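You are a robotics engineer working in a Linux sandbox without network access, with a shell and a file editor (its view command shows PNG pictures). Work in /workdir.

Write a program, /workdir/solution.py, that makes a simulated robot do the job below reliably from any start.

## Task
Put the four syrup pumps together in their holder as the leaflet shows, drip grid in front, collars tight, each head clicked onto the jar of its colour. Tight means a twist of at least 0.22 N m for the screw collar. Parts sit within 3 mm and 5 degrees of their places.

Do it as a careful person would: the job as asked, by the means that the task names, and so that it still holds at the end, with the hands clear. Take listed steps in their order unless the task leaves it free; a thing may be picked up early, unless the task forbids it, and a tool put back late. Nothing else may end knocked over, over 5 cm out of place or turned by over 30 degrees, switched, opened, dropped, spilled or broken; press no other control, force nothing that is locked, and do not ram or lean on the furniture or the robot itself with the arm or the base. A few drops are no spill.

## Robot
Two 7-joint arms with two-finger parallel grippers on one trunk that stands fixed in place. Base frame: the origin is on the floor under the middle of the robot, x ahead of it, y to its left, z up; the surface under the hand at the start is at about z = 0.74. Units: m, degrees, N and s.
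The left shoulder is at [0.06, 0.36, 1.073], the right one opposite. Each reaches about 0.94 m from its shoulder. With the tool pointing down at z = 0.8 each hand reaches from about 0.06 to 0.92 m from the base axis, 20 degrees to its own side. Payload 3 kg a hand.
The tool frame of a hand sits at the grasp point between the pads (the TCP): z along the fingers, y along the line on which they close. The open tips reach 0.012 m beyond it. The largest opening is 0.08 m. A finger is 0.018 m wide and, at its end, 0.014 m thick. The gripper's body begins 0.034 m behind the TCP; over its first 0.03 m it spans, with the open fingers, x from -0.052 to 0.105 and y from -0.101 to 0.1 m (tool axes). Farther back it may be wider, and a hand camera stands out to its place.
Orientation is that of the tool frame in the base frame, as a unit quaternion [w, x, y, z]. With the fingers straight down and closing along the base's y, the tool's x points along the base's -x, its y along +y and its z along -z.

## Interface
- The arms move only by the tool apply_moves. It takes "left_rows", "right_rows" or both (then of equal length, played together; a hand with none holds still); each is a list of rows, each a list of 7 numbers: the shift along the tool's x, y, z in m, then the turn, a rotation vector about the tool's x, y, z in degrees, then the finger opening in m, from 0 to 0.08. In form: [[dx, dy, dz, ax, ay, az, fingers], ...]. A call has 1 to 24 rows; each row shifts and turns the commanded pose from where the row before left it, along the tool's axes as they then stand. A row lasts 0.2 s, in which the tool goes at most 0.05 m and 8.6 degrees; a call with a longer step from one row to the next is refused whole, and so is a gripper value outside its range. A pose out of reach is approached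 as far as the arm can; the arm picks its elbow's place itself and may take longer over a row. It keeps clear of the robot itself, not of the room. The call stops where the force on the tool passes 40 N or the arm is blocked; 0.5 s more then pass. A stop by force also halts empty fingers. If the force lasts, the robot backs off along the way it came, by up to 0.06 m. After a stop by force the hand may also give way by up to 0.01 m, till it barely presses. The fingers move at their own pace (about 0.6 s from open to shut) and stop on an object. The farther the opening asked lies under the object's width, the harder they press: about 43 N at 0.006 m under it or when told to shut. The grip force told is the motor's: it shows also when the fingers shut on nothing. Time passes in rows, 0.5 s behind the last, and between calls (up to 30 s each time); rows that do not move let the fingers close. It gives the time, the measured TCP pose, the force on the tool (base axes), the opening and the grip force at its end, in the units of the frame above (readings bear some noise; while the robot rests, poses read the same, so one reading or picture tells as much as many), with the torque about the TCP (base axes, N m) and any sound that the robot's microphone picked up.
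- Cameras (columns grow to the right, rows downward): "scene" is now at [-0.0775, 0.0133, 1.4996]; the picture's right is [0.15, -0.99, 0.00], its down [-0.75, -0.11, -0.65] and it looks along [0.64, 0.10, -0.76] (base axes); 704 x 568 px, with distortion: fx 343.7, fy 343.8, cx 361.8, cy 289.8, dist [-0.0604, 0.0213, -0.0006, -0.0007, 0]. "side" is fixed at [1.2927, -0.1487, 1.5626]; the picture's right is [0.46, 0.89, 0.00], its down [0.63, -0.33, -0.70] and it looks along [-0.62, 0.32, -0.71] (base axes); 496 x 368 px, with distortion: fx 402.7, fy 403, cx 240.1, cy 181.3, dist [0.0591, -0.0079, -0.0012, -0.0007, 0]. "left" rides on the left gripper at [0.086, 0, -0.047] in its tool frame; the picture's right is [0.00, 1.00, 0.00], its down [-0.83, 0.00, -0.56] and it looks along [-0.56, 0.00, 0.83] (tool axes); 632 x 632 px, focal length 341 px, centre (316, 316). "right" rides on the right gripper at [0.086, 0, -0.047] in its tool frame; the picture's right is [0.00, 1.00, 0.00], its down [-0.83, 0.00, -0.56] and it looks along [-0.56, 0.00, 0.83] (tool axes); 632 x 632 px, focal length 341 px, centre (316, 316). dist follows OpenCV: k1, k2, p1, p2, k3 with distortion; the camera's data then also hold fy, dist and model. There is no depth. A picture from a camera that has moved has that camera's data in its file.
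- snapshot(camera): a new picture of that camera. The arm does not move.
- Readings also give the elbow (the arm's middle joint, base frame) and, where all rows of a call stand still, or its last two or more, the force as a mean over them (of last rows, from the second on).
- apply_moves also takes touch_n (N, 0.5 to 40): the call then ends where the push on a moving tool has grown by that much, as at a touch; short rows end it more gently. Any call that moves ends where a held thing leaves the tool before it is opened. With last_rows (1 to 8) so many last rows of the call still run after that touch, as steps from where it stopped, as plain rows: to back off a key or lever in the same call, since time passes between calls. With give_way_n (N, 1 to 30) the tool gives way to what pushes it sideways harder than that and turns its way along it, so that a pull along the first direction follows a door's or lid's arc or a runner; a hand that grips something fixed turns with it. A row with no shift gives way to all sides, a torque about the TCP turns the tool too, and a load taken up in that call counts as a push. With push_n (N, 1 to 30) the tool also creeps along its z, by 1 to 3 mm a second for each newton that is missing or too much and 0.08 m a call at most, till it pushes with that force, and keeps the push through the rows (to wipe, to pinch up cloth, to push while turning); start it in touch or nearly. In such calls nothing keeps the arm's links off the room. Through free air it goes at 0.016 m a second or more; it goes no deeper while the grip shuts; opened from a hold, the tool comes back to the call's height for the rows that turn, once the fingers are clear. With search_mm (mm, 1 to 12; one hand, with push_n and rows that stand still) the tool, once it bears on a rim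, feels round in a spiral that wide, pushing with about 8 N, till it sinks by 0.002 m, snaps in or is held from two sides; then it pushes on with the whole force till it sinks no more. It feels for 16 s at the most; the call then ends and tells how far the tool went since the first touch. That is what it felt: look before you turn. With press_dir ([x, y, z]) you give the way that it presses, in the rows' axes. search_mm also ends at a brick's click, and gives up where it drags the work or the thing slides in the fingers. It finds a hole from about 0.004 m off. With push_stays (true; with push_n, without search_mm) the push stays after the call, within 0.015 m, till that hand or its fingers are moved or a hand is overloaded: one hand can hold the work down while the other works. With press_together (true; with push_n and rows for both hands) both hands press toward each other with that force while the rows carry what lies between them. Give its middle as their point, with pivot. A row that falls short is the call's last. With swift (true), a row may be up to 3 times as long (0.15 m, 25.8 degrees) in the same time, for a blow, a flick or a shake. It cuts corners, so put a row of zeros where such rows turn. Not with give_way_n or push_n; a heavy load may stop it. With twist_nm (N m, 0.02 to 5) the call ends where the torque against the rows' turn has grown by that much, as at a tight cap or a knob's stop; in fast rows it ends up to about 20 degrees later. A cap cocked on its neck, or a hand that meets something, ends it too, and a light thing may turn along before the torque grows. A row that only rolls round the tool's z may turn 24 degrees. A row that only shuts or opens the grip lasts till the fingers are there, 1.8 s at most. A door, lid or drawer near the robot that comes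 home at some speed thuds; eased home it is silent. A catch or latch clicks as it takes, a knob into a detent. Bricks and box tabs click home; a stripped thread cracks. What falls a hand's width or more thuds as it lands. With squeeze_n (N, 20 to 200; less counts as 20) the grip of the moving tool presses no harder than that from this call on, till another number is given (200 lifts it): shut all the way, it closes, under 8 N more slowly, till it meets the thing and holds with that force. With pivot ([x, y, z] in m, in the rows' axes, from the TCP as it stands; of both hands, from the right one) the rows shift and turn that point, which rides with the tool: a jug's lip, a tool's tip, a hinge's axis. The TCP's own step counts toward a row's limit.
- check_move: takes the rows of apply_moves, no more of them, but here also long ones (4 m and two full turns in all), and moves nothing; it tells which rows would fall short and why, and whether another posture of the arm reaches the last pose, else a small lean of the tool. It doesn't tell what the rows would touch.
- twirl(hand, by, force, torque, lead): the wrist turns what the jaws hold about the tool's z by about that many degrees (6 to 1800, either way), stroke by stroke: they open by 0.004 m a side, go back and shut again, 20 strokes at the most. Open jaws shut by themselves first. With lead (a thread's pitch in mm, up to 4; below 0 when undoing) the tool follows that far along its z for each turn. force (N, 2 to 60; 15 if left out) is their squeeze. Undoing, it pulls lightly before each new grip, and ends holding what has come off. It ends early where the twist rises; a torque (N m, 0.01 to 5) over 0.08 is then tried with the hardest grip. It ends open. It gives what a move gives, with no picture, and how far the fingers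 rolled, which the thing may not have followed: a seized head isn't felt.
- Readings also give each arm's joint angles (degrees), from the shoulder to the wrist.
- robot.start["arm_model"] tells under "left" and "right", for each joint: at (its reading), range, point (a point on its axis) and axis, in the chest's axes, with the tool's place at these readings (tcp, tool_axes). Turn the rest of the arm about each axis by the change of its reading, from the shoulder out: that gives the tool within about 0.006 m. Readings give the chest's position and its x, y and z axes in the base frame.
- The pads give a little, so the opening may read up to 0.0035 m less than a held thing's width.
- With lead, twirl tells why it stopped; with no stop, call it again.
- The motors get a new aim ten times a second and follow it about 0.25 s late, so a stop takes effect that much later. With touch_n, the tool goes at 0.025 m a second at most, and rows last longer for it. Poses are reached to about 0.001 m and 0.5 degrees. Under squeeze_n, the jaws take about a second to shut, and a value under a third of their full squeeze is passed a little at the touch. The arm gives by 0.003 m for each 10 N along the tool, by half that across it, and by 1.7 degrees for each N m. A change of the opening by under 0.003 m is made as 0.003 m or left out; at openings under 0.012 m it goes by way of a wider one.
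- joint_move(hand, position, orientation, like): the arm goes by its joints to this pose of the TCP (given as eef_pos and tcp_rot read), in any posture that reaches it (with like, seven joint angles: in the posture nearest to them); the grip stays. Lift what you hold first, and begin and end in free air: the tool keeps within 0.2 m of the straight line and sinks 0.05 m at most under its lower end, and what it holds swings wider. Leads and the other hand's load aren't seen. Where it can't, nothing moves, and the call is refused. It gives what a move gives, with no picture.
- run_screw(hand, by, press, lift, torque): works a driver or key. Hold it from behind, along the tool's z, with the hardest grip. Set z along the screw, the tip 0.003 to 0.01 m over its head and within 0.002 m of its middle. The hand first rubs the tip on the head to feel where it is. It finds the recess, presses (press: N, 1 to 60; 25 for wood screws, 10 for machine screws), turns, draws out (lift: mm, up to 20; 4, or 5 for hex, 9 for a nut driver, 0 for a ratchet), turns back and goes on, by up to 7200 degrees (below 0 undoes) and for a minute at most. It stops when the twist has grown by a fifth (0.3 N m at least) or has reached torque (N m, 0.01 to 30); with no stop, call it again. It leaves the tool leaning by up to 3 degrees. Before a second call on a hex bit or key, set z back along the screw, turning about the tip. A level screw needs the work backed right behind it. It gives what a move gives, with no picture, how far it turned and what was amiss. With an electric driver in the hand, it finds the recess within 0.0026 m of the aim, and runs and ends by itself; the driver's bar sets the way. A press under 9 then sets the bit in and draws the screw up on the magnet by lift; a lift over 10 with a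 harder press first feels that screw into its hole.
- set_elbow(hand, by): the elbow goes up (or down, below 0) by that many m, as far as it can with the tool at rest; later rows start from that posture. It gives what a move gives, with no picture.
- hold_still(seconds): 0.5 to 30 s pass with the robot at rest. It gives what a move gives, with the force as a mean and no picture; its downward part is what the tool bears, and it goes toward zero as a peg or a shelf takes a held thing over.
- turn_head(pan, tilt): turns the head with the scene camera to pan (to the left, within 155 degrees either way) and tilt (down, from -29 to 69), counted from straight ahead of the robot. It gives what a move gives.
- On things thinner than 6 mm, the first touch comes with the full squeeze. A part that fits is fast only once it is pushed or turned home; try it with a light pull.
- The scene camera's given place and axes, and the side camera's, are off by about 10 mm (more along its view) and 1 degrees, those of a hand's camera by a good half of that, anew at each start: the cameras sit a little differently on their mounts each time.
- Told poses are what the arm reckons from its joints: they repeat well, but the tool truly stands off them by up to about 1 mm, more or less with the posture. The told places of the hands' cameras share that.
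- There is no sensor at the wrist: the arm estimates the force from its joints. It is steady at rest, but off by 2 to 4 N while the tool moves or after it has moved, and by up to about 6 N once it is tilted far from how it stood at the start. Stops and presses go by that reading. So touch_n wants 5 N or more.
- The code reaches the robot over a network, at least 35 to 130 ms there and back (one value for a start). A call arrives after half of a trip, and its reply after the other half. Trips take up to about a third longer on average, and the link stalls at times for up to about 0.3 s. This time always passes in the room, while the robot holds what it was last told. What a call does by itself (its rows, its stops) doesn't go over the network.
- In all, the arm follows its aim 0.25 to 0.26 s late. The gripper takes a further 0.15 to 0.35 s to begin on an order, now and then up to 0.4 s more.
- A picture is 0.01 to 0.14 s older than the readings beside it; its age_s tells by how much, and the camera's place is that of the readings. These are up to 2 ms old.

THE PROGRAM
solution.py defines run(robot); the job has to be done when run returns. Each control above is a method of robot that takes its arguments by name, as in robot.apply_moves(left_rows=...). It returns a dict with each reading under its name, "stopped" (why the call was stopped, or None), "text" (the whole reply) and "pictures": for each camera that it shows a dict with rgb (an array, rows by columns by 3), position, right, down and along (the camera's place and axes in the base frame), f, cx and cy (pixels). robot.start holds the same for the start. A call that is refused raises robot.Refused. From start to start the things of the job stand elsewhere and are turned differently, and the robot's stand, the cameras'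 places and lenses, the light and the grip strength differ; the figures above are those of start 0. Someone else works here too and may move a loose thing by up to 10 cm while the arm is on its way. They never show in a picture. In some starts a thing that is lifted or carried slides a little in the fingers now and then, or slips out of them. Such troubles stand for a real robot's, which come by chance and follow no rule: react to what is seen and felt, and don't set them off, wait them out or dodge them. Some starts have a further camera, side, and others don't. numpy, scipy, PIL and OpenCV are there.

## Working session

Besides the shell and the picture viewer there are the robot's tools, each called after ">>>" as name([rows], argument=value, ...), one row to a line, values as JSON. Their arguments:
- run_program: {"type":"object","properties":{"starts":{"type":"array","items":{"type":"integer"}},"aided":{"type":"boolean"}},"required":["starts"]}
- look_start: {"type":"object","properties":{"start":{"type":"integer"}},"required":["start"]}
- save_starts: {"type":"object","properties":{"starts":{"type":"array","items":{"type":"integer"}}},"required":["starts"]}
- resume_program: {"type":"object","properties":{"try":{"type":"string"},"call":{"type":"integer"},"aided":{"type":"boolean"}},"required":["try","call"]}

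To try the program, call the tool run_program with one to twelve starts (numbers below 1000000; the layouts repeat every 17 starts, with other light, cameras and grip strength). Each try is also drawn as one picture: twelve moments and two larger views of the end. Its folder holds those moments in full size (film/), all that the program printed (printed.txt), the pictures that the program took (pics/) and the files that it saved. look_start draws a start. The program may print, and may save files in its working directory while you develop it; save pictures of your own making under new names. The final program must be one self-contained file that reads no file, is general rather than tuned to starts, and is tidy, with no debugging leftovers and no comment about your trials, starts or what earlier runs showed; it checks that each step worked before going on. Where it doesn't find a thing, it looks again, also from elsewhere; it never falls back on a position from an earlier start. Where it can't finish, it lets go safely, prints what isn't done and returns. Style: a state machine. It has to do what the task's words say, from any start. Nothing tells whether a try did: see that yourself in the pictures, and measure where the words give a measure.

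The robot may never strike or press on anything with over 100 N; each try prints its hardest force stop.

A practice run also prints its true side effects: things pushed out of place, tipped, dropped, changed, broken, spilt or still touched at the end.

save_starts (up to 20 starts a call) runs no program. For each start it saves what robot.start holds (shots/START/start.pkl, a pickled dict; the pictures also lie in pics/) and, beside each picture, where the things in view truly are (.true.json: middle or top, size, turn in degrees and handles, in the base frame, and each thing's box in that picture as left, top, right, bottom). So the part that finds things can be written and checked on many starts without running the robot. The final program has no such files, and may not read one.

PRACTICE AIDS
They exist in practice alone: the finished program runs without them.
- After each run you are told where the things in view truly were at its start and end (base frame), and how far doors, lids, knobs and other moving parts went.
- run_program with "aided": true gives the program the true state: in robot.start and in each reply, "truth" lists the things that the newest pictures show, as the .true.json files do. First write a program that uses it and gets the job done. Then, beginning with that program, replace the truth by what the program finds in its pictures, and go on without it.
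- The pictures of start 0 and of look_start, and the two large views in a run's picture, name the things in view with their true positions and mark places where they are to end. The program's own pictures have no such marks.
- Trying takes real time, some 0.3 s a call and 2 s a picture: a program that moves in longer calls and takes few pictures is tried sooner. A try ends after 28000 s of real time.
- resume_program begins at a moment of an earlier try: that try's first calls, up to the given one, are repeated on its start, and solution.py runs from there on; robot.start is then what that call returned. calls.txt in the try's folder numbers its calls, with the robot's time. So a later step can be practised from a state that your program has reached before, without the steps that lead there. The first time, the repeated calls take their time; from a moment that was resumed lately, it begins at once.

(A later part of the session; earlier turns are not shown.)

```bash
cd /workdir/src; cat g_job.py
```

```text
# ---------------------------------------------------------------- the job

STEPS = ("grid", "jar", "body", "collar", "head")  # the leaflet's order
BASES = {"body": "jar", "collar": "body", "head": "collar"}  # what a part is lined up with
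NAMES = (*FIXTURES, *(f"{colour} jar" for colour in FLAVOURS), "grid", *(f"{colour} head" for colour in FLAVOURS),
         *["collar"] * 4, *["body"] * 4)  # in the order in which they are looked for
AREA = (0.2, -0.8), (1.08, 0.8)
FINE_SPANS = (0.003, 0.002, 0.001)
TRIES = ((0, 0), (1, 0), (-1.2, 0), (0.3, 1.2), (0.3, -1.2), (2, 0))  # mm away from the camera and across its view
COLLAR_LEAD = 0.7  # mm; a held collar is that much nearer to the camera than it looks
THREAD = 0.006  # how far a collar screws down
TORQUE, LEAST_TORQUE = 0.35, 0.28  # N m; a little of it is lost as the fingers open
MOST_SURVEYS, MOST_MOVES = 12, 70


def within_play(thing, off):
    """Whether a part that is so far off its seat can be brought home without lifting it."""
    play = {"grid": (0.025, 0.06, 0.03), "collar": (0.0055, 0.0055, 0.02), "head": (0.0055, 0.0055, 0.03)}
    return np.linalg.norm(off[:3, 3] / play.get(thing.kind, 0.0055)) < 1


class State(enum.Enum):
    SURVEY = enum.auto()  # look at the whole table
    CHOOSE = enum.auto()  # plan the next move
    PICK = enum.auto()  # take a loose part
    CARRY = enum.auto()  # bring it over its seat or a free place
    AIM = enum.auto()  # line it up by sight
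    FIT = enum.auto()  # lower it by feel
    RELEASE = enum.auto()  # let go, and see that it stays
    SLIDE = enum.auto()  # drag the grid to where it can be taken
    SETTLE = enum.auto()  # bring the grid down into its tray
    TIGHTEN = enum.auto()  # screw a collar tight
    CLICK = enum.auto()  # press a head home
    SWIVEL = enum.auto()  # turn a spout to the front
    RECOVER = enum.auto()  # free the hand after a step that did not work
    FINISH = enum.auto()  # take the hands away
    END = enum.auto()


class Job:
    """The state machine.  Each state has the method of its name, which gives the next state or
    raises Trouble."""

    def __init__(self, robot):
        self.rig = Rig(robot)
        chest = make_pose(robot.start["chest position"], np.transpose(robot.start["chest axes"]))
        self.arms = {hand: Arm(robot.start["arm_model"][hand], chest) for hand in HANDS}
        self.things = [Thing(name) for name in NAMES]
        self.holder, self.table = self.things[0], None
        self.seats = {}  # the seat of each part that is in it
        self.fast = set()  # the parts that have settled, are tight or are pressed home
        self.clicked = set()  # the heads that were heard to click as they were put on
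        self.move = self.placing = None  # what a hand works on, and where it is to set that down
        self.loaded = self.calibrated = self.inspected = False
        self.least = TIGHT  # the narrowest gap to plan with
        self.failed = []  # the moves that did not work
        self.surveys = self.moves = self.replans = self.slides = self.turns = self.misses = 0

    def run(self):
        state = State.SURVEY
        while state is not State.END:
            try:
                state = getattr(self, state.name.lower())()
            except Trouble as trouble:
                print(f"{state.name.lower()}: {trouble}")
                state = {State.RECOVER: State.SURVEY, State.FINISH: State.END}.get(state, State.RECOVER)
        undone = self.undone()
        print("Not done: " + ", ".join(undone) if undone else "The four pumps stand finished in their holder.")

    # ------------------------------------------------------------ what is known

    def known(self, but=None):
        return [thing for thing in self.things if thing.pose is not None and thing is not but]

    def loose(self, kind):
        return [thing for thing in self.things if thing.kind == kind and thing not in self.seats]

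    def seated(self, kind, seat):
        return next((thing for thing, own in self.seats.items() if thing.kind == kind and own == seat), None)

    def unfastened(self):
        return [thing for thing in self.seats if thing.kind in ("grid", "collar", "head") and thing not in self.fast]

    def askew(self):
        """The heads whose spouts do not point to the front."""
        return [thing for thing in self.seats if thing.kind == "head" and angle(thing.pose, self.holder.pose) > 3.5]

    def undone(self):
        return ([f"{thing.name} not fitted" for kind in STEPS for thing in self.loose(kind)]
                + [f"{thing.name} not fast" for thing in self.unfastened()]
                + [f"{thing.name} askew" for thing in self.askew()])

    def seat_pose(self, kind, seat):
        place = (TRAY_MIDDLE, 0) if kind == "grid" else (0, POCKETS[seat])
        pose = self.holder.pose @ shift(*place, SEAT_Z[kind])
        base = self.seated(BASES.get(kind), seat)
        return shift(*(base.pose - pose)[:2, 3]) @ pose if base else pose

    def seat_of(self, thing):
        return self.seat_pose(thing.kind, self.seats[thing])

    def free_seats(self, thing):
        seats = {"grid": ["tray"], "body": FLAVOURS, "collar": FLAVOURS}.get(thing.kind, thing.name.split()[:1])
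        return [(seat, self.seat_pose(thing.kind, seat)) for seat in seats if not self.seated(thing.kind, seat)]

    def planner(self, thing=None):
        """A planner that, while a move is under way, does not give it up for a narrower gap."""
        return Planner(self.arms, self.known(), self.table, thing, self.failed, self.least - TIGHT * bool(self.move))

    def in_the_way(self, thing, kind):
        """Whether a part lies on the holder or on a part of this step, or is a pump body that has
        to be laid out anew and may be harder to get at behind the jars."""
        lowered = Thing(thing.name, shift(z=-0.004) @ thing.pose)
        under = [other for other in self.known(thing) if other is self.holder or other in self.loose(kind)]
        return (any(overlap(lowered, other) > 0 for other in under)
                or thing.kind == "body" and not self.planner(thing).holds(thing.pose, True))

    # ------------------------------------------------------------ looking

    def locate(self, views):
        """Checks the last part of each seat and every loose thing, and searches for those that have gone."""
        for thing in {seat: thing for thing, seat in self.seats.items()}.values():
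            if not self.sits(thing, views):
                print(f"The {thing.name} is not in its seat.")
                del self.seats[thing]
                self.fast.discard(thing)
        for thing in self.known(self.holder):
            if thing not in self.seats:
                fit = fit_loose(thing, thing.pose, views, self.known(thing))
                thing.pose = fit.pose
                if not (sure(thing, fit) and supported(thing, self.known(thing))):
                    thing.pose = None
        volume = None
        for name in dict.fromkeys(NAMES):
            lost = [thing for thing in self.things if thing.name == name and thing.pose is None]
            if lost:
                if volume is None or name == "body":
                    volume = Volume(views, *AREA, self.known())
                    self.table = volume.table_outline() if self.table is None else self.table
                    volume.keep_within(self.table)
                seats = self.free_seats(lost[0]) if name not in FIXTURES and self.holder.pose is not None else []
                fits = find(volume, name, len(lost), views, self.known(), [pose for _, pose in seats])
                for thing, fit in zip(lost, fits):
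                    thing.pose = fit.pose
                    volume.take(thing)
                    self.note_seat(thing, seats)

    def note_seat(self, thing, seats):
        """Counts a part as fitted if it is found in one of the seats."""
        for seat, pose in seats:
            if within_play(thing, inverse(pose) @ thing.pose) and lean(thing.pose) < (12 if seat == "tray" else 6):
                self.seats[thing] = seat

    def sits(self, thing, views):
        """Whether the views agree that a part is at its seat.  Notes where exactly it is, and
        that it is not fast if it stands too high."""
        level = thing.kind == "grid" and thing in self.fast
        free = (0.002, 0.002, 0, 0, 0, 1) if level else (0.003, 0.003, 0.003, 3, 3, 3)
        fit = any_way_round(fit_outline, thing, thing.pose, views, self.known(thing), free, (0.008, 0.005, *FINE_SPANS))
        off = inverse(self.seat_of(thing)) @ fit.pose
        if fit.count < 25:
            return True
        if fit.quality < 0.3 or not within_play(thing, off):
            return False
        thing.pose = shift(*(fit.pose - thing.pose)[:2, 3]) @ thing.pose
        if thing.kind == "head":
            thing.pose = thing.pose @ turn(Z, heading(fit.pose[:, 0]) - heading(thing.pose[:, 0]))
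        if thing.kind in ("jar", "body"):
            return lean(off) < 7
        if off[2, 3] + THREAD * (thing.kind == "collar") > 0.0025:
            self.fast.discard(thing)
        return True

    def sight(self, thing, view):
        """Whether a view close by shows a loose thing about in its place.  Notes where exactly."""
        for spans, share, least in ((SPANS, 1 / 3, 0.35), ((0.016, 0.012, *SPANS), 1, 0.65)):
            fit = any_way_round(fit_loose, thing, thing.pose, [view], self.known(thing), spans, share)
            if fit.quality > least:
                thing.pose = fit.pose
                return True
        return False

    def watch(self, view, but):
        """Makes sure that the loose things near a hand are still in their places."""
        for thing in self.known(but):
            if thing not in self.seats and thing.kind in STEPS and distance_over_table(thing.pose, view.tool) < 0.2:
                fit = fit_outline(thing, thing.pose, [view], self.known(thing), np.zeros(6), (0.003,))
                if fit.count > 30 and fit.quality < 0.2 and bare_share(view, thing, self.known(thing)) > 0.5:
                    raise Trouble(f"a {thing.name} nearby has moved")

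    def check_grip(self):
        if not -0.004 < self.rig.opening(self.move.hand) - self.move.grasp.width < 0.004:
            raise Trouble(f"the fingers do not hold the {self.move.thing.name}")

    def check_load(self):
        """Takes up how the part now sits between the fingers, and gives the view that shows it."""
        move, thing = self.move, self.move.thing
        self.check_grip()
        view, = self.rig.look(move.hand)
        spin_of = 3 if thing.kind == "head" else 0.5
        near, far = [any_way_round(fit_outline, thing, view.tool @ inverse(move.grasp.pose), [view], self.known(thing),
                                   (slide, 0.0003, slide, spin_of, swing, spin_of), spans, view.tool)
                     for slide, swing, spans in ((0.001, 2, FINE_SPANS),
                                                 (0.004, 6, (0.012, 0.008, 0.005, *FINE_SPANS)))]
        fit = far if far.quality > near.quality + 0.08 else near
        if fit.quality < 0.3 and fit.count > 15:
            raise Trouble(f"the {thing.name} is not seen between the fingers")
        if fit.count > 15 and thing.kind != "grid":  # seen end on, the grid shows its tilt too poorly
            move.grasp = self.placing.grasp = replace(move.grasp, pose=inverse(fit.pose) @ view.tool)
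        thing.pose = view.tool @ inverse(move.grasp.pose)
        return view

    def clings(self, view):
        """Whether the part that was let go has come along with one of the fingers."""
        thing, grasp = self.move.thing, self.move.grasp
        poses = [view.tool @ shift(y=side * (view.opening - grasp.width) / 2) @ inverse(grasp.pose) for side in (-1, 1)]
        fits = [fit_outline(thing, pose, [view], self.known(thing), (0.002, 0.002, 0.002, 2, 2, 2)) for pose in poses]
        return any(fit.quality > 0.5 and fit.count > 20 for fit in fits)

    # ------------------------------------------------------------ moving

    def travel(self, hand, end, opening):
        """Brings an empty hand to a pose: at once, or straightened up in between, or by way of its parking place."""
        planner, start = self.planner(), self.rig.pose(hand)
        straight = [self.arms[hand].within_reach(erect(pose), OVERHEAD_Z - 0.1) for pose in (start, end)]
        for stops in ([], straight, [straight[0], mirrored(hand, *PARK)]):
            ways = [planner.way(hand, a, b, opening) for a, b in itertools.pairwise([start, *stops, end])]
            if all(ways):
                self.rig.fingers[hand] = opening
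                for legs in ways:
                    self.follow(hand, legs, EMPTY)
                return
        raise Trouble(f"the {hand} hand has no free way")

    def follow(self, hand, legs, pace):
        for leg in legs:
            if not alike(leg[0], leg[-1], 0.001, 0.5):
                self.rig.follow(hand, leg[1:], pace)
                postures = np.array([self.posture(hand), self.rig.joints(hand)])
                planned, actual = self.arms[hand].forward(postures)[2][:, 3, 2]  # the elbow's heights
                if planned - actual > 0.012 and leg is not legs[0]:
                    self.rig.raise_elbow(hand, planned - actual)

    def park(self, hand):
        place = mirrored(hand, *PARK)
        if distance(self.rig.pose(hand), place) > 0.01:
            self.travel(hand, place, self.rig.fingers[hand])
            if self.drift(hand) > 20:
                self.rig.take_posture(hand, self.posture(hand))

    def posture(self, hand):
        return self.arms[hand].solve(self.rig.pose(hand)[None])[0][0]

    def drift(self, hand):
        """How far an arm's shoulder has wandered from the posture that the planner reckons with."""
        return math.degrees(abs(self.posture(hand) - self.rig.joints(hand))[:3].max())

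    def go_over(self):
        """Brings the hand over the thing of its move, with the other hand out of the way."""
        self.inspected = False
        self.park(next(hand for hand in HANDS if hand != self.move.hand))
        if self.drift(self.move.hand) > 50:
            self.park(self.move.hand)
        self.travel(self.move.hand, self.move.poses[-1], self.move.opening)

    def close_in(self):
        """Comes down to just above a loose thing, looking on the way.  Tells whether the move
        still suits it, and gets less particular where the looks keep disagreeing."""
        move, thing = self.move, self.move.thing
        planned = thing.pose
        self.go_over()
        for last in (False, True):
            before, (view,) = thing.pose, self.rig.look(move.hand)
            if not self.sight(thing, view) and (not last or bare_share(view, thing, self.known(thing)) > 0.4):
                raise Trouble(f"the {thing.name} is no longer where it was")
            self.watch(view, thing)
            off = np.linalg.norm(apply(thing.pose - planned, thing.shape.corners), axis=1).max()
< truncated lines 280-321 >
...e fingertips on the thing.  Gives how much higher than expected that happens."""
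        hand, tool = self.move.hand, self.move.poses[0]
        self.descend(shift(z=0.016) @ tool)
        self.rig.push(hand, [shift(z=-depth) @ tool], 0.001, touch_n=6)
        return self.rig.pose(hand)[2, 3] - tool[2, 3]

    def drag(self, shifts):
        """Presses the fingertips on the thing under them and moves them through level shifts."""
        hand = self.move.hand
        pressed = shift(z=-0.003) @ self.rig.pose(hand)
        self.rig.push(hand, [pressed, *(shift(*by) @ pressed for by in shifts)], 0.0015, touch_n=20)

    # ------------------------------------------------------------ the states

    def survey(self):
        self.surveys += 1
        if self.surveys > MOST_SURVEYS:
            return State.FINISH
        if self.holder.pose is not None:
            for hand in HANDS:
                self.park(hand)
        views = []
        for offset in (0, 0.05, 0.1):
            views += self.rig.survey(offset)
            self.calibrated = self.calibrated or calibrate(views, self.rig.cameras) < 1.5
            self.locate(views)
            if self.calibrated and all(thing.pose is not None for thing in self.things if thing.kind != "stand"):
                break
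        self.inspected = True
        return State.FINISH if self.holder.pose is None else State.CHOOSE

    def choose(self):
        self.move = self.placing = None
        self.moves, self.misses = self.moves + 1, 0
        if self.moves > MOST_MOVES:
            return State.FINISH
        for thing in self.unfastened():
            return self.choose_fastening(thing)
        for head in self.askew() if self.turns < 6 else ():
            seat = self.seats[head], self.seat_of(head)
            for self.move, self.placing in self.planner(head).direct(head.pose, [seat]):
                return State.SWIVEL
        kind = next((kind for kind in STEPS if self.loose(kind)), None)
        if kind is None:
            return State.FINISH if self.inspected else State.SURVEY
        waiting = [thing for step in STEPS[STEPS.index(kind):] for thing in self.loose(step) if thing.pose is not None]
        parts = [thing for thing in waiting if thing.kind == kind]
        blocking = [thing for thing in waiting if self.in_the_way(thing, kind)]
        transfer = self.direct(thing for thing in blocking if thing in parts) or self.relay(blocking)
        if not transfer:
            transfer = self.direct(parts)
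            cost = transfer[1].cost if transfer else math.inf
            if kind == "grid" and parts and self.slides < 3 and cost > 5:
                for move in self.planner(parts[0]).slides(self.free_seats(parts[0])):
                    if move.cost < cost - 1:
                        self.move = move
                        return State.SLIDE
        transfer = transfer or self.relay(parts)
        if not transfer and parts and self.least > -TIGHT:
            self.least -= TIGHT
            return State.CHOOSE
        if not transfer:
            print(f"No {kind} can be taken.")
            return State.FINISH if self.inspected else State.SURVEY
        self.move, self.placing = transfer
        return State.PICK

    def direct(self, things):
        """The easiest transfer that brings one of the things to its seat."""
        found = [next(self.planner(thing).direct(thing.pose, self.free_seats(thing)), None) for thing in things]
        return min(filter(None, found), key=lambda pair: pair[1].cost, default=None)

    def relay(self, things):
        """A transfer that lays one of the things in a free place."""
        for thing in things:
            planner, seats = self.planner(thing), self.free_seats(thing)
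            found = list(itertools.islice(planner.relays(planner.holds(thing.pose, False), seats), 1))
            if thing.kind == "body" and not (found and found[0][0].cost < 3):
                found += itertools.islice(planner.relays(planner.pinches(), seats), 1)
            if found:
                return min(found, key=lambda pair: pair[0].cost)
        return None

    def choose_fastening(self, thing):
        planner, pose = self.planner(thing), self.seat_of(thing)
        state = {"grid": State.SETTLE, "collar": State.TIGHTEN, "head": State.CLICK}[thing.kind]
        for self.move in planner.twists(pose) if state is State.TIGHTEN else planner.presses(pose):
            return state
        raise Trouble(f"no hand gets at the {thing.name}")

    def pick(self):
        move = self.move
        if not self.close_in():
            return State.CHOOSE
        self.descend(move.poses[0])
        self.take_hold()
        self.rig.follow(move.hand, [move.poses[1]], SLOW)
        self.check_load()
        return State.CARRY

    def carry(self):
        if not self.carry_to([(self.placing.seat, self.placing.target)]):
            raise Trouble(f"the {self.move.thing.name} cannot be brought there as it is held")
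        return State.AIM

    def carry_to(self, targets):
        move, planner = self.move, self.planner(self.move.thing)
        for placing in planner.placings([move], targets):
            legs = planner.way(move.hand, self.rig.pose(move.hand), placing.aim, placing.opening, move.grasp)
            if legs:
                self.placing = placing
                self.follow(move.hand, legs, LOADED)
                return True
        return False

    def aim(self):
        placing, thing = self.placing, self.move.thing
        base = self.seated(BASES.get(thing.kind), placing.seat)
        for _ in range(3):
            self.rig.follow(placing.hand, [placing.aim], SLOW)
            view = self.check_load()
            self.watch(view, thing)
            if base:
                fit = fit_outline(base, base.pose, [view], self.known(base), (0.0015, 0.0015, 0, 0, 0, 0), FINE_SPANS)
                if fit.quality > 0.45 and fit.count > 25:
                    placing.target = shift(*(fit.pose - placing.target)[:2, 3]) @ placing.target
            if angle(placing.aim, view.tool) > 12:
                return State.CARRY
            if alike(placing.aim, view.tool, 0.002, 2):
                break
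        return State.FIT

    def fit(self):
        """Each miss is followed by a new look and a try a little to one side."""
        placing, kind = self.placing, self.move.thing.kind
        (farther, across), closing = TRIES[self.misses], placing.home[:3, 1] * (1, 1, 0)
        aside = ((farther + COLLAR_LEAD * (kind == "collar")) * np.cross(closing, Z) + across * closing) / 1000
        placing.target = shift(*aside) @ placing.target
        if placing.seat is None:
            fitted = self.lower(0.001 - placing.drop, 6) < placing.drop + 0.004
        elif kind == "grid":
            fitted = self.fit_grid()
        elif kind == "jar":
            fitted = self.fit_jar()
        elif kind == "head":
            fitted = self.lower(-0.02, 6) < 0.022 and self.lower(0, 6, 0.0015) < 0.0115 and self.press_head()
        else:
            fitted = self.lower(-0.014, 6, 0.003) < 0.016 and self.lower(0.004, 7, 0.0015) < 0.0025
        if fitted:
            return State.RELEASE
        placing.target = shift(*-aside) @ placing.target
        self.rig.follow(placing.hand, [at_height(self.rig.pose(placing.hand), placing.aim[2, 3])], SLOW)
        self.misses += 1
        if self.misses >= len(TRIES) or not placing.seat:
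            raise Trouble(f"the {self.move.thing.name} does not go home")
        return State.AIM

    def fit_grid(self):
        hand = self.move.hand
        poses = [pose @ self.move.grasp.pose for pose in past_block(self.placing.target, self.holder.pose[:3, 0])]
        self.rig.follow(hand, poses[:1], SLOW)
        if self.rig.push(hand, poses[1:2], 0.003, touch_n=8):
            return False
        self.rig.push(hand, poses[2:], 0.002, touch_n=8)
        return True

    def fit_jar(self):
        hand = self.move.hand
        poses = [pose @ self.move.grasp.pose for pose in corner_first(self.placing.target, self.move.grasp)]
        self.rig.follow(hand, poses[:1], SLOW)
        return (not self.rig.push(hand, poses[1:2], 0.003, touch_n=8)
                and not self.rig.push(hand, poses[2:], 0.002, touch_n=20) and self.lower(-0.001, 10, 0.003) < 0.004)

    def press_head(self):
        """Presses only so deep that the fingers cannot slide down past the head's rim."""
        self.lower(0.01, 26, 0.001)
        if self.rig.ease_off(self.move.hand):
            self.clicked.add(self.move.thing)
        return True

    def release(self):
        placing, thing, hand = self.placing, self.move.thing, self.move.hand
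        widest = self.planner(thing).widest(self.rig.pose(hand), placing.opening)
        self.rig.grip(hand, widest if placing.seat else placing.opening)
        self.loaded, self.least, thing.pose = False, TIGHT, placing.target
        if placing.seat:
            self.seats[thing] = placing.seat
        self.withdraw()
        view, = self.rig.look(hand)
        if self.sits(thing, [view]) if placing.seat else self.sight(thing, view):
            return State.CHOOSE
        if self.misses > 3 or not self.clings(view):
            raise Trouble(f"the {thing.name} is not where it was put")
        self.misses += 1
        self.seats.pop(thing, None)
        self.take_hold()
        return State.AIM

    def slide(self):
        """Drags the grid over the table, to where the fingers get round it."""
        move, thing = self.move, self.move.thing
        if not self.close_in():
            return State.CHOOSE
        self.slides += 1
        if abs(self.touch_top(0.004)) > 0.003:
            raise Trouble("the grid's top is not felt")
        way = (move.poses[1] - move.poses[0])[:3, 3]
        self.drag([way])
        self.withdraw()
        view, = self.rig.look(move.hand)
        thing.pose = max((fit_loose(thing, shift(*share * way) @ thing.pose, [view], self.known(thing))
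                          for share in np.linspace(0, 1, 6)), key=quality_of).pose
        return State.CHOOSE

    def settle(self):
        """Feels whether the grid is down in its tray, and rubs it in where it rests on a rim.  The
        block stops it at the back, so the strokes lead there and only a part of the way forward."""
        grid, hand, (front, along) = self.move.thing, self.move.hand, self.holder.pose[:3, :2].T
        seat = self.seat_pose("grid", "tray")
        home = (seat - grid.pose)[:3, 3] @ along
        self.go_over()
        for stroke in (0.004, 0.008, 0.016, 0.006, 0):
            if self.touch_top(0.003) < 0.002:
                self.fast.add(grid)
                grid.pose = seat
                self.withdraw()
                return State.CHOOSE
            if stroke:
                self.drag([(home + side * stroke) * along - back * front
                           for side in (0, 1, -1, 0) for back in (0.003, 0.01, 0.003)])
                self.rig.follow(hand, [shift(z=0.008) @ self.rig.pose(hand)], SLOW)
                self.rig.follow(hand, [shift(z=0.018) @ self.move.poses[0]], SLOW)
                home = 0
        del self.seats[grid]
        grid.pose = None
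        raise Trouble("the grid does not go down into its tray")

    def tighten(self):
        move, collar = self.move, self.move.thing
        lowest, rolled, tight = move.poses[0][2, 3] - 0.0045, 0, False
        self.go_over()
        self.descend(move.poses[0])
        while not tight and rolled < 2000:
            lead = float(np.clip(1000 * (self.rig.pose(move.hand)[2, 3] - lowest), 0.01, 3))
            more, tight = self.rig.twirl(move.hand, 360, lead, TORQUE if rolled < 1400 else LEAST_TORQUE)
            rolled += max(more, 60)
        self.withdraw()
        if tight:
            self.fast.add(collar)
            collar.pose = shift(z=-THREAD) @ self.seat_of(collar)
        if not self.sits(collar, self.rig.look(move.hand)) or collar not in self.fast:
            raise Trouble("the collar is not down and tight")
        return State.CHOOSE

    def click(self):
        """Presses on a head with the shut fingers: lightly to set it straight, or hard if it has yet to click."""
        move, head = self.move, self.move.thing
        self.go_over()
        self.touch_top(0.002)
        self.rig.press(move.hand, 15 if head in self.clicked else 30)
        self.clicked.discard(head)
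        self.withdraw()
        self.fast.add(head)
        if not self.sits(head, self.rig.look(move.hand)) or head not in self.fast:
            raise Trouble(f"the {head.name} does not click")
        return State.CHOOSE

    def swivel(self):
        """Turns a head on its stem till the spout points to the front."""
        move, self.turns = self.move, self.turns + 1
        self.go_over()
        self.descend(move.poses[0])
        self.rig.grip(move.hand, move.grasp.width - 0.004)
        turned = make_pose(move.poses[0][:3, 3], self.placing.home[:3, :3])
        self.rig.push(move.hand, [turned], 0.002, twist_nm=LEAST_TORQUE)
        return State.RELEASE

    def recover(self):
        """Sets down what the hand still holds, frees the hand and looks at everything anew."""
        move, loaded, self.loaded = self.move, self.loaded, False
        if move:
            self.failed.append(move)
            if loaded:
                self.rig.grip(move.hand, 0)
                if self.rig.opening(move.hand) > 0.001:
                    self.set_down()
                move.thing.pose = None
            self.rig.grip(move.hand, max(move.opening, self.rig.opening(move.hand) + 0.008))
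            if self.rig.pose(move.hand)[2, 3] < move.poses[-1][2, 3] + 0.1:
                self.withdraw()
            self.move = None
        return State.SURVEY

    def set_down(self):
        """Lowers the held part onto a free place or, failing that, onto where it was taken."""
        move, hand = self.move, self.move.hand
        self.rig.follow(hand, [shift(z=0.03) @ self.rig.pose(hand)], SLOW)
        sag = 0.025 * (abs(self.rig.opening(hand) - move.grasp.width) > 0.004)  # it has slid on to a thinner place
        move.grasp = replace(move.grasp, pose=move.grasp.pose @ shift(*sag * self.rig.pose(hand)[2, :3]))
        patches = (itertools.islice(self.planner(move.thing).patches(move.thing.middle, stance), 8)
                   for stance in stances(move.thing.kind))
        if any(map(self.carry_to, itertools.chain.from_iterable(patches))):
            self.lower(0.002 + sag - self.placing.drop, 6)
        else:
            self.rig.follow(hand, [at_height(self.rig.pose(hand), OVERHEAD_Z - 0.1)], LOADED)
            self.rig.follow(hand, [at_height(move.poses[0], OVERHEAD_Z - 0.1)], LOADED)
            self.rig.push(hand, [move.poses[0]], 0.004, touch_n=6)

    def finish(self):
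        if self.holder.pose is not None:
            for hand in HANDS:
                self.park(hand)
        return State.END


def run(robot):
    Job(robot).run()
```

```bash
cd /workdir/src; sed -n 276,324p g_job.py; cat f_rig.py
```

```text
            if not self.sight(thing, view) and (not last or bare_share(view, thing, self.known(thing)) > 0.4):
                raise Trouble(f"the {thing.name} is no longer where it was")
            self.watch(view, thing)
            off = np.linalg.norm(apply(thing.pose - planned, thing.shape.corners), axis=1).max()
            if off > 0.004 * max(1, self.replans):
                self.replans += 1
                return False
            move.poses = [thing.pose @ inverse(before) @ pose for pose in move.poses]
            if not last:
                self.descend(move.poses[-2])
        self.replans = 0
        return True

    def take_hold(self):
        """Shuts the fingers, at first only a little too far, in case one of them meets something fixed."""
        self.rig.grip(self.move.hand, max(0, self.move.grasp.width - 0.008))
        self.check_grip()
        self.loaded, self.rig.fingers[self.move.hand] = True, 0

    def descend(self, pose):
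        """Lowers the open hand by feel."""
        hand = self.move.hand
        self.rig.sync(hand)
        if self.rig.push(hand, [pose], 0.004, touch_n=8) and distance(self.rig.pose(hand), pose) > 0.003:
            raise Trouble("the fingers met something")

    def lower(self, depth, touch, step=0.002):
        """Lowers the held part to so far under its target, or till it touches.  Gives how far it
        then is above the target."""
        hand, tool = self.move.hand, self.placing.home
        self.rig.sync(hand)
        level = shift(z=max(-depth, self.rig.pose(hand)[2, 3] - tool[2, 3] - step)) @ tool
        self.rig.push(hand, [level, shift(z=-depth) @ tool], step, touch_n=touch)
        return self.rig.pose(hand)[2, 3] - tool[2, 3]

    def withdraw(self):
        """Lifts the open hand off a thing, to where it can look at it."""
        hand = self.move.hand
        self.rig.sync(hand)
        tool = self.rig.pose(hand)
        under_spout = self.move.thing.kind == "head" and self.move.grasp and not self.move.grasp.fitting
        clear = tool @ shift(z=-0.035) if under_spout else raised(tool, 0.03)
        self.rig.follow(hand, [clear, self.arms[hand].within_reach(clear, hover(tool)[2, 3])], SLOW)

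    def touch_top(self, depth):
        """Sets the fingertips on the thing.  Gives how much higher than expected that happens."""
        hand, tool = self.move.hand, self.move.poses[0]
        self.descend(shift(z=0.016) @ tool)
        self.rig.push(hand, [shift(z=-depth) @ tool], 0.001, touch_n=6)


# ---------------------------------------------------------------- the robot

MOST_ROWS = 24
EMPTY, LOADED, SLOW = (0.045, 8.0), (0.03, 6.0), (0.01, 3.0)  # how far a row goes and turns
GIVE = 0.00025  # how far the arm yields to a newton
OVERHEAD_Z = 1.10
# The left hand's places, each with yaw and pitch; the right hand mirrors them.
SURVEY = ((0.46, 0.48, 1.08, 0, -15), (0.46, 0.17, 1.08, 0, -15), (0.68, 0.15, 1.08, 0, -10),
          (0.68, 0.48, 1.08, 0, -10), (0.74, 0.40, 1.08, -80, 0), (0.76, 0.33, 1.08, -170, 0),
          (0.72, 0.17, 1.06, -120, -5), (0.58, 0.17, 1.06, -60, 0), (0.55, 0.30, 1.08, 30, 0))
PARK = (0.58, 0.56, 1.13, 0, 0)


class Trouble(Exception):
    """A step did not work."""


def mirrored(hand, x, y, z, yaw, pitch):
    side = 1 if hand == "left" else -1
    return downward((x, side * y, z), side * yaw, pitch)


def paced(poses, step, degrees):
    """Runs of row poses along a way.  Each fits into one call and begins and ends gently."""
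    lengths = [max(distance(a, b) / step, angle(a, b) / degrees, 1e-6) for a, b in itertools.pairwise(poses)]
    marks = np.cumsum([0, *lengths])
    runs = math.ceil(marks[-1] / (MOST_ROWS - 2))
    rows = np.arange(math.ceil(marks[-1] / runs + 1.5))
    speeds = np.minimum(1, np.minimum((rows + 1) / 2, (len(rows) - rows) / 3))
    for run in range(runs):
        places = np.interp((run + np.cumsum(speeds) / speeds.sum()) * marks[-1] / runs, marks, range(len(poses)))
        firsts = np.minimum(places.astype(int), len(poses) - 2)
        yield [blend(poses[first], poses[first + 1], [place - first])[0] for place, first in zip(places, firsts)]


class Rig:
    """The two hands and their cameras.  Rows are steps from the commanded pose, so that is kept."""

    def __init__(self, robot):
        self.robot, self.readings, self.cameras = robot, robot.start, {}
        self.commanded = {hand: self.pose(hand) for hand in HANDS}
        self.fingers = {hand: self.opening(hand) for hand in HANDS}

    def pose(self, hand):
        rotation = Rotation.from_quat(np.roll(self.readings[f"{hand}_tcp_rot"], -1))
        return make_pose(self.readings[f"{hand}_eef_pos"], rotation.as_matrix())

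    def opening(self, hand):
        return float(np.clip(self.readings[f"{hand}_opening"], 0, 0.08))

    def told(self, words):
        return words in self.readings["text"]

    def call(self, control, **arguments):
        try:
            self.readings = getattr(self.robot, control)(**arguments)
        except self.robot.Refused as refusal:
            raise Trouble(f"{control} was refused: {refusal}") from refusal

    def sync(self, hand):
        self.commanded[hand] = self.pose(hand)

    def row(self, hand, step):
        return np.r_[step[:3, 3], Rotation.from_matrix(step[:3, :3]).as_rotvec(True), self.fingers[hand]].tolist()

    def play(self, runs, **options):
        """One call that leads each hand through its poses.  Tells whether a touch ended it."""
        rows, count = {}, max(map(len, runs.values()))
        for hand, poses in runs.items():
            poses = [self.commanded[hand], *poses, *[poses[-1]] * (count - len(poses))]
            steps = [inverse(a) @ b for a, b in itertools.pairwise(poses)]
            rows[f"{hand}_rows"] = [self.row(hand, step) for step in steps]
        self.call("apply_moves", **rows, **options)
        stopped = self.readings["stopped"]
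        for hand, poses in runs.items():
            self.commanded[hand] = self.pose(hand) if stopped else poses[-1]
        if stopped and not ("touch_n" in options and ("the force on the tool" in stopped or "blocked" in stopped)):
            raise Trouble(f"the hand was stopped: {stopped}")
        return bool(stopped)

    def follow(self, hand, poses, pace):
        """Leads a hand along a way through free air."""
        for way in (poses, poses[-1:]):
            if not alike(self.commanded[hand], self.pose(hand), 0.0015, 0.7):
                self.sync(hand)
            for run in paced([self.commanded[hand], *way], *pace):
                self.play({hand: run})
            if alike(self.pose(hand), poses[-1], 0.005, 3):
                return
            if not alike(self.pose(hand), poses[-1], 0.02, 8):
                break
        if not alike(self.pose(hand), poses[-1], 0.008, 4):
            raise Trouble(f"the {hand} hand fell short")

    def push(self, hand, poses, step, **options):
        """Leads a hand through poses in short rows.  Tells whether a touch ended that."""
        rows = []
        for a, b in itertools.pairwise([self.commanded[hand], *poses]):
            count = math.ceil(max(distance(a, b) / step, angle(a, b) / 2, 1))
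            rows += list(blend(a, b, np.arange(1, count + 1) / count))
        return any(self.play({hand: rows[first:first + MOST_ROWS]}, **options)
                   for first in range(0, len(rows), MOST_ROWS))

    def grip(self, hand, opening):
        self.fingers[hand] = min(opening, 0.08)
        self.play({hand: [self.commanded[hand]]})

    def press(self, hand, force):
        """Presses straight down for a moment."""
        down = (-self.pose(hand)[2, :3]).tolist()
        self.call("apply_moves", **{f"{hand}_rows": [self.row(hand, np.eye(4))] * 10}, push_n=force, press_dir=down)
        self.ease_off(hand)

    def ease_off(self, hand):
        """Takes the load off an arm that has pressed down.  Tells whether something has clicked."""
        clicked = self.told("snap")
        self.sync(hand)
        self.play({hand: [shift(z=GIVE * max(0, self.readings[f"{hand}_force"][2])) @ self.commanded[hand]] * 2})
        self.sync(hand)
        return clicked or self.told("snap")

    def joints(self, hand):
        return np.radians(self.readings[f"{hand}_joint angles"])

    def raise_elbow(self, hand, by):
        self.call("set_elbow", hand=hand, by=float(by))
        self.sync(hand)

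    def take_posture(self, hand, joints):
        """Brings an arm into another posture for the same pose of its hand."""
        with contextlib.suppress(Trouble):
            self.call("joint_move", hand=hand, position=self.readings[f"{hand}_eef_pos"],
                      orientation=self.readings[f"{hand}_tcp_rot"], like=np.degrees(joints).tolist())
        self.sync(hand)

    def twirl(self, hand, degrees, lead, torque):
        """Turns a collar.  Tells how far the fingers rolled and whether the torque was reached."""
        self.call("twirl", hand=hand, by=degrees, force=15, torque=torque, lead=lead)
        self.sync(hand)
        self.fingers[hand] = self.opening(hand)
        return abs(self.readings["fingers rolled"]), self.told("rose to the torque")

    def look(self, *hands):
        self.call("hold_still", seconds=0.5)
        pictures = {hand: self.robot.snapshot(camera=hand)["pictures"][hand] for hand in hands}
        return [View(pictures[hand], hand, self.pose(hand), self.opening(hand), self.cameras) for hand in hands]

    def move_both(self, goals):
        ways = [list(paced([self.commanded[hand], goals[hand]], *EMPTY)) for hand in HANDS]
        for runs in itertools.zip_longest(*ways):
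            self.play({hand: run for hand, run in zip(HANDS, runs) if run})

    def survey(self, offset):
        """Views of the whole table from overhead; the offset moves them back and outward."""
        self.fingers, views = dict.fromkeys(HANDS, 0.08), []
        self.move_both({hand: shift(z=max(0, OVERHEAD_Z - self.pose(hand)[2, 3])) @ self.pose(hand) for hand in HANDS})
        for x, y, *rest in SURVEY:
            for hand in HANDS:
                self.sync(hand)
            self.move_both({hand: mirrored(hand, x - offset, y + offset, *rest) for hand in HANDS})
            views += self.look(*HANDS)
        return views
```

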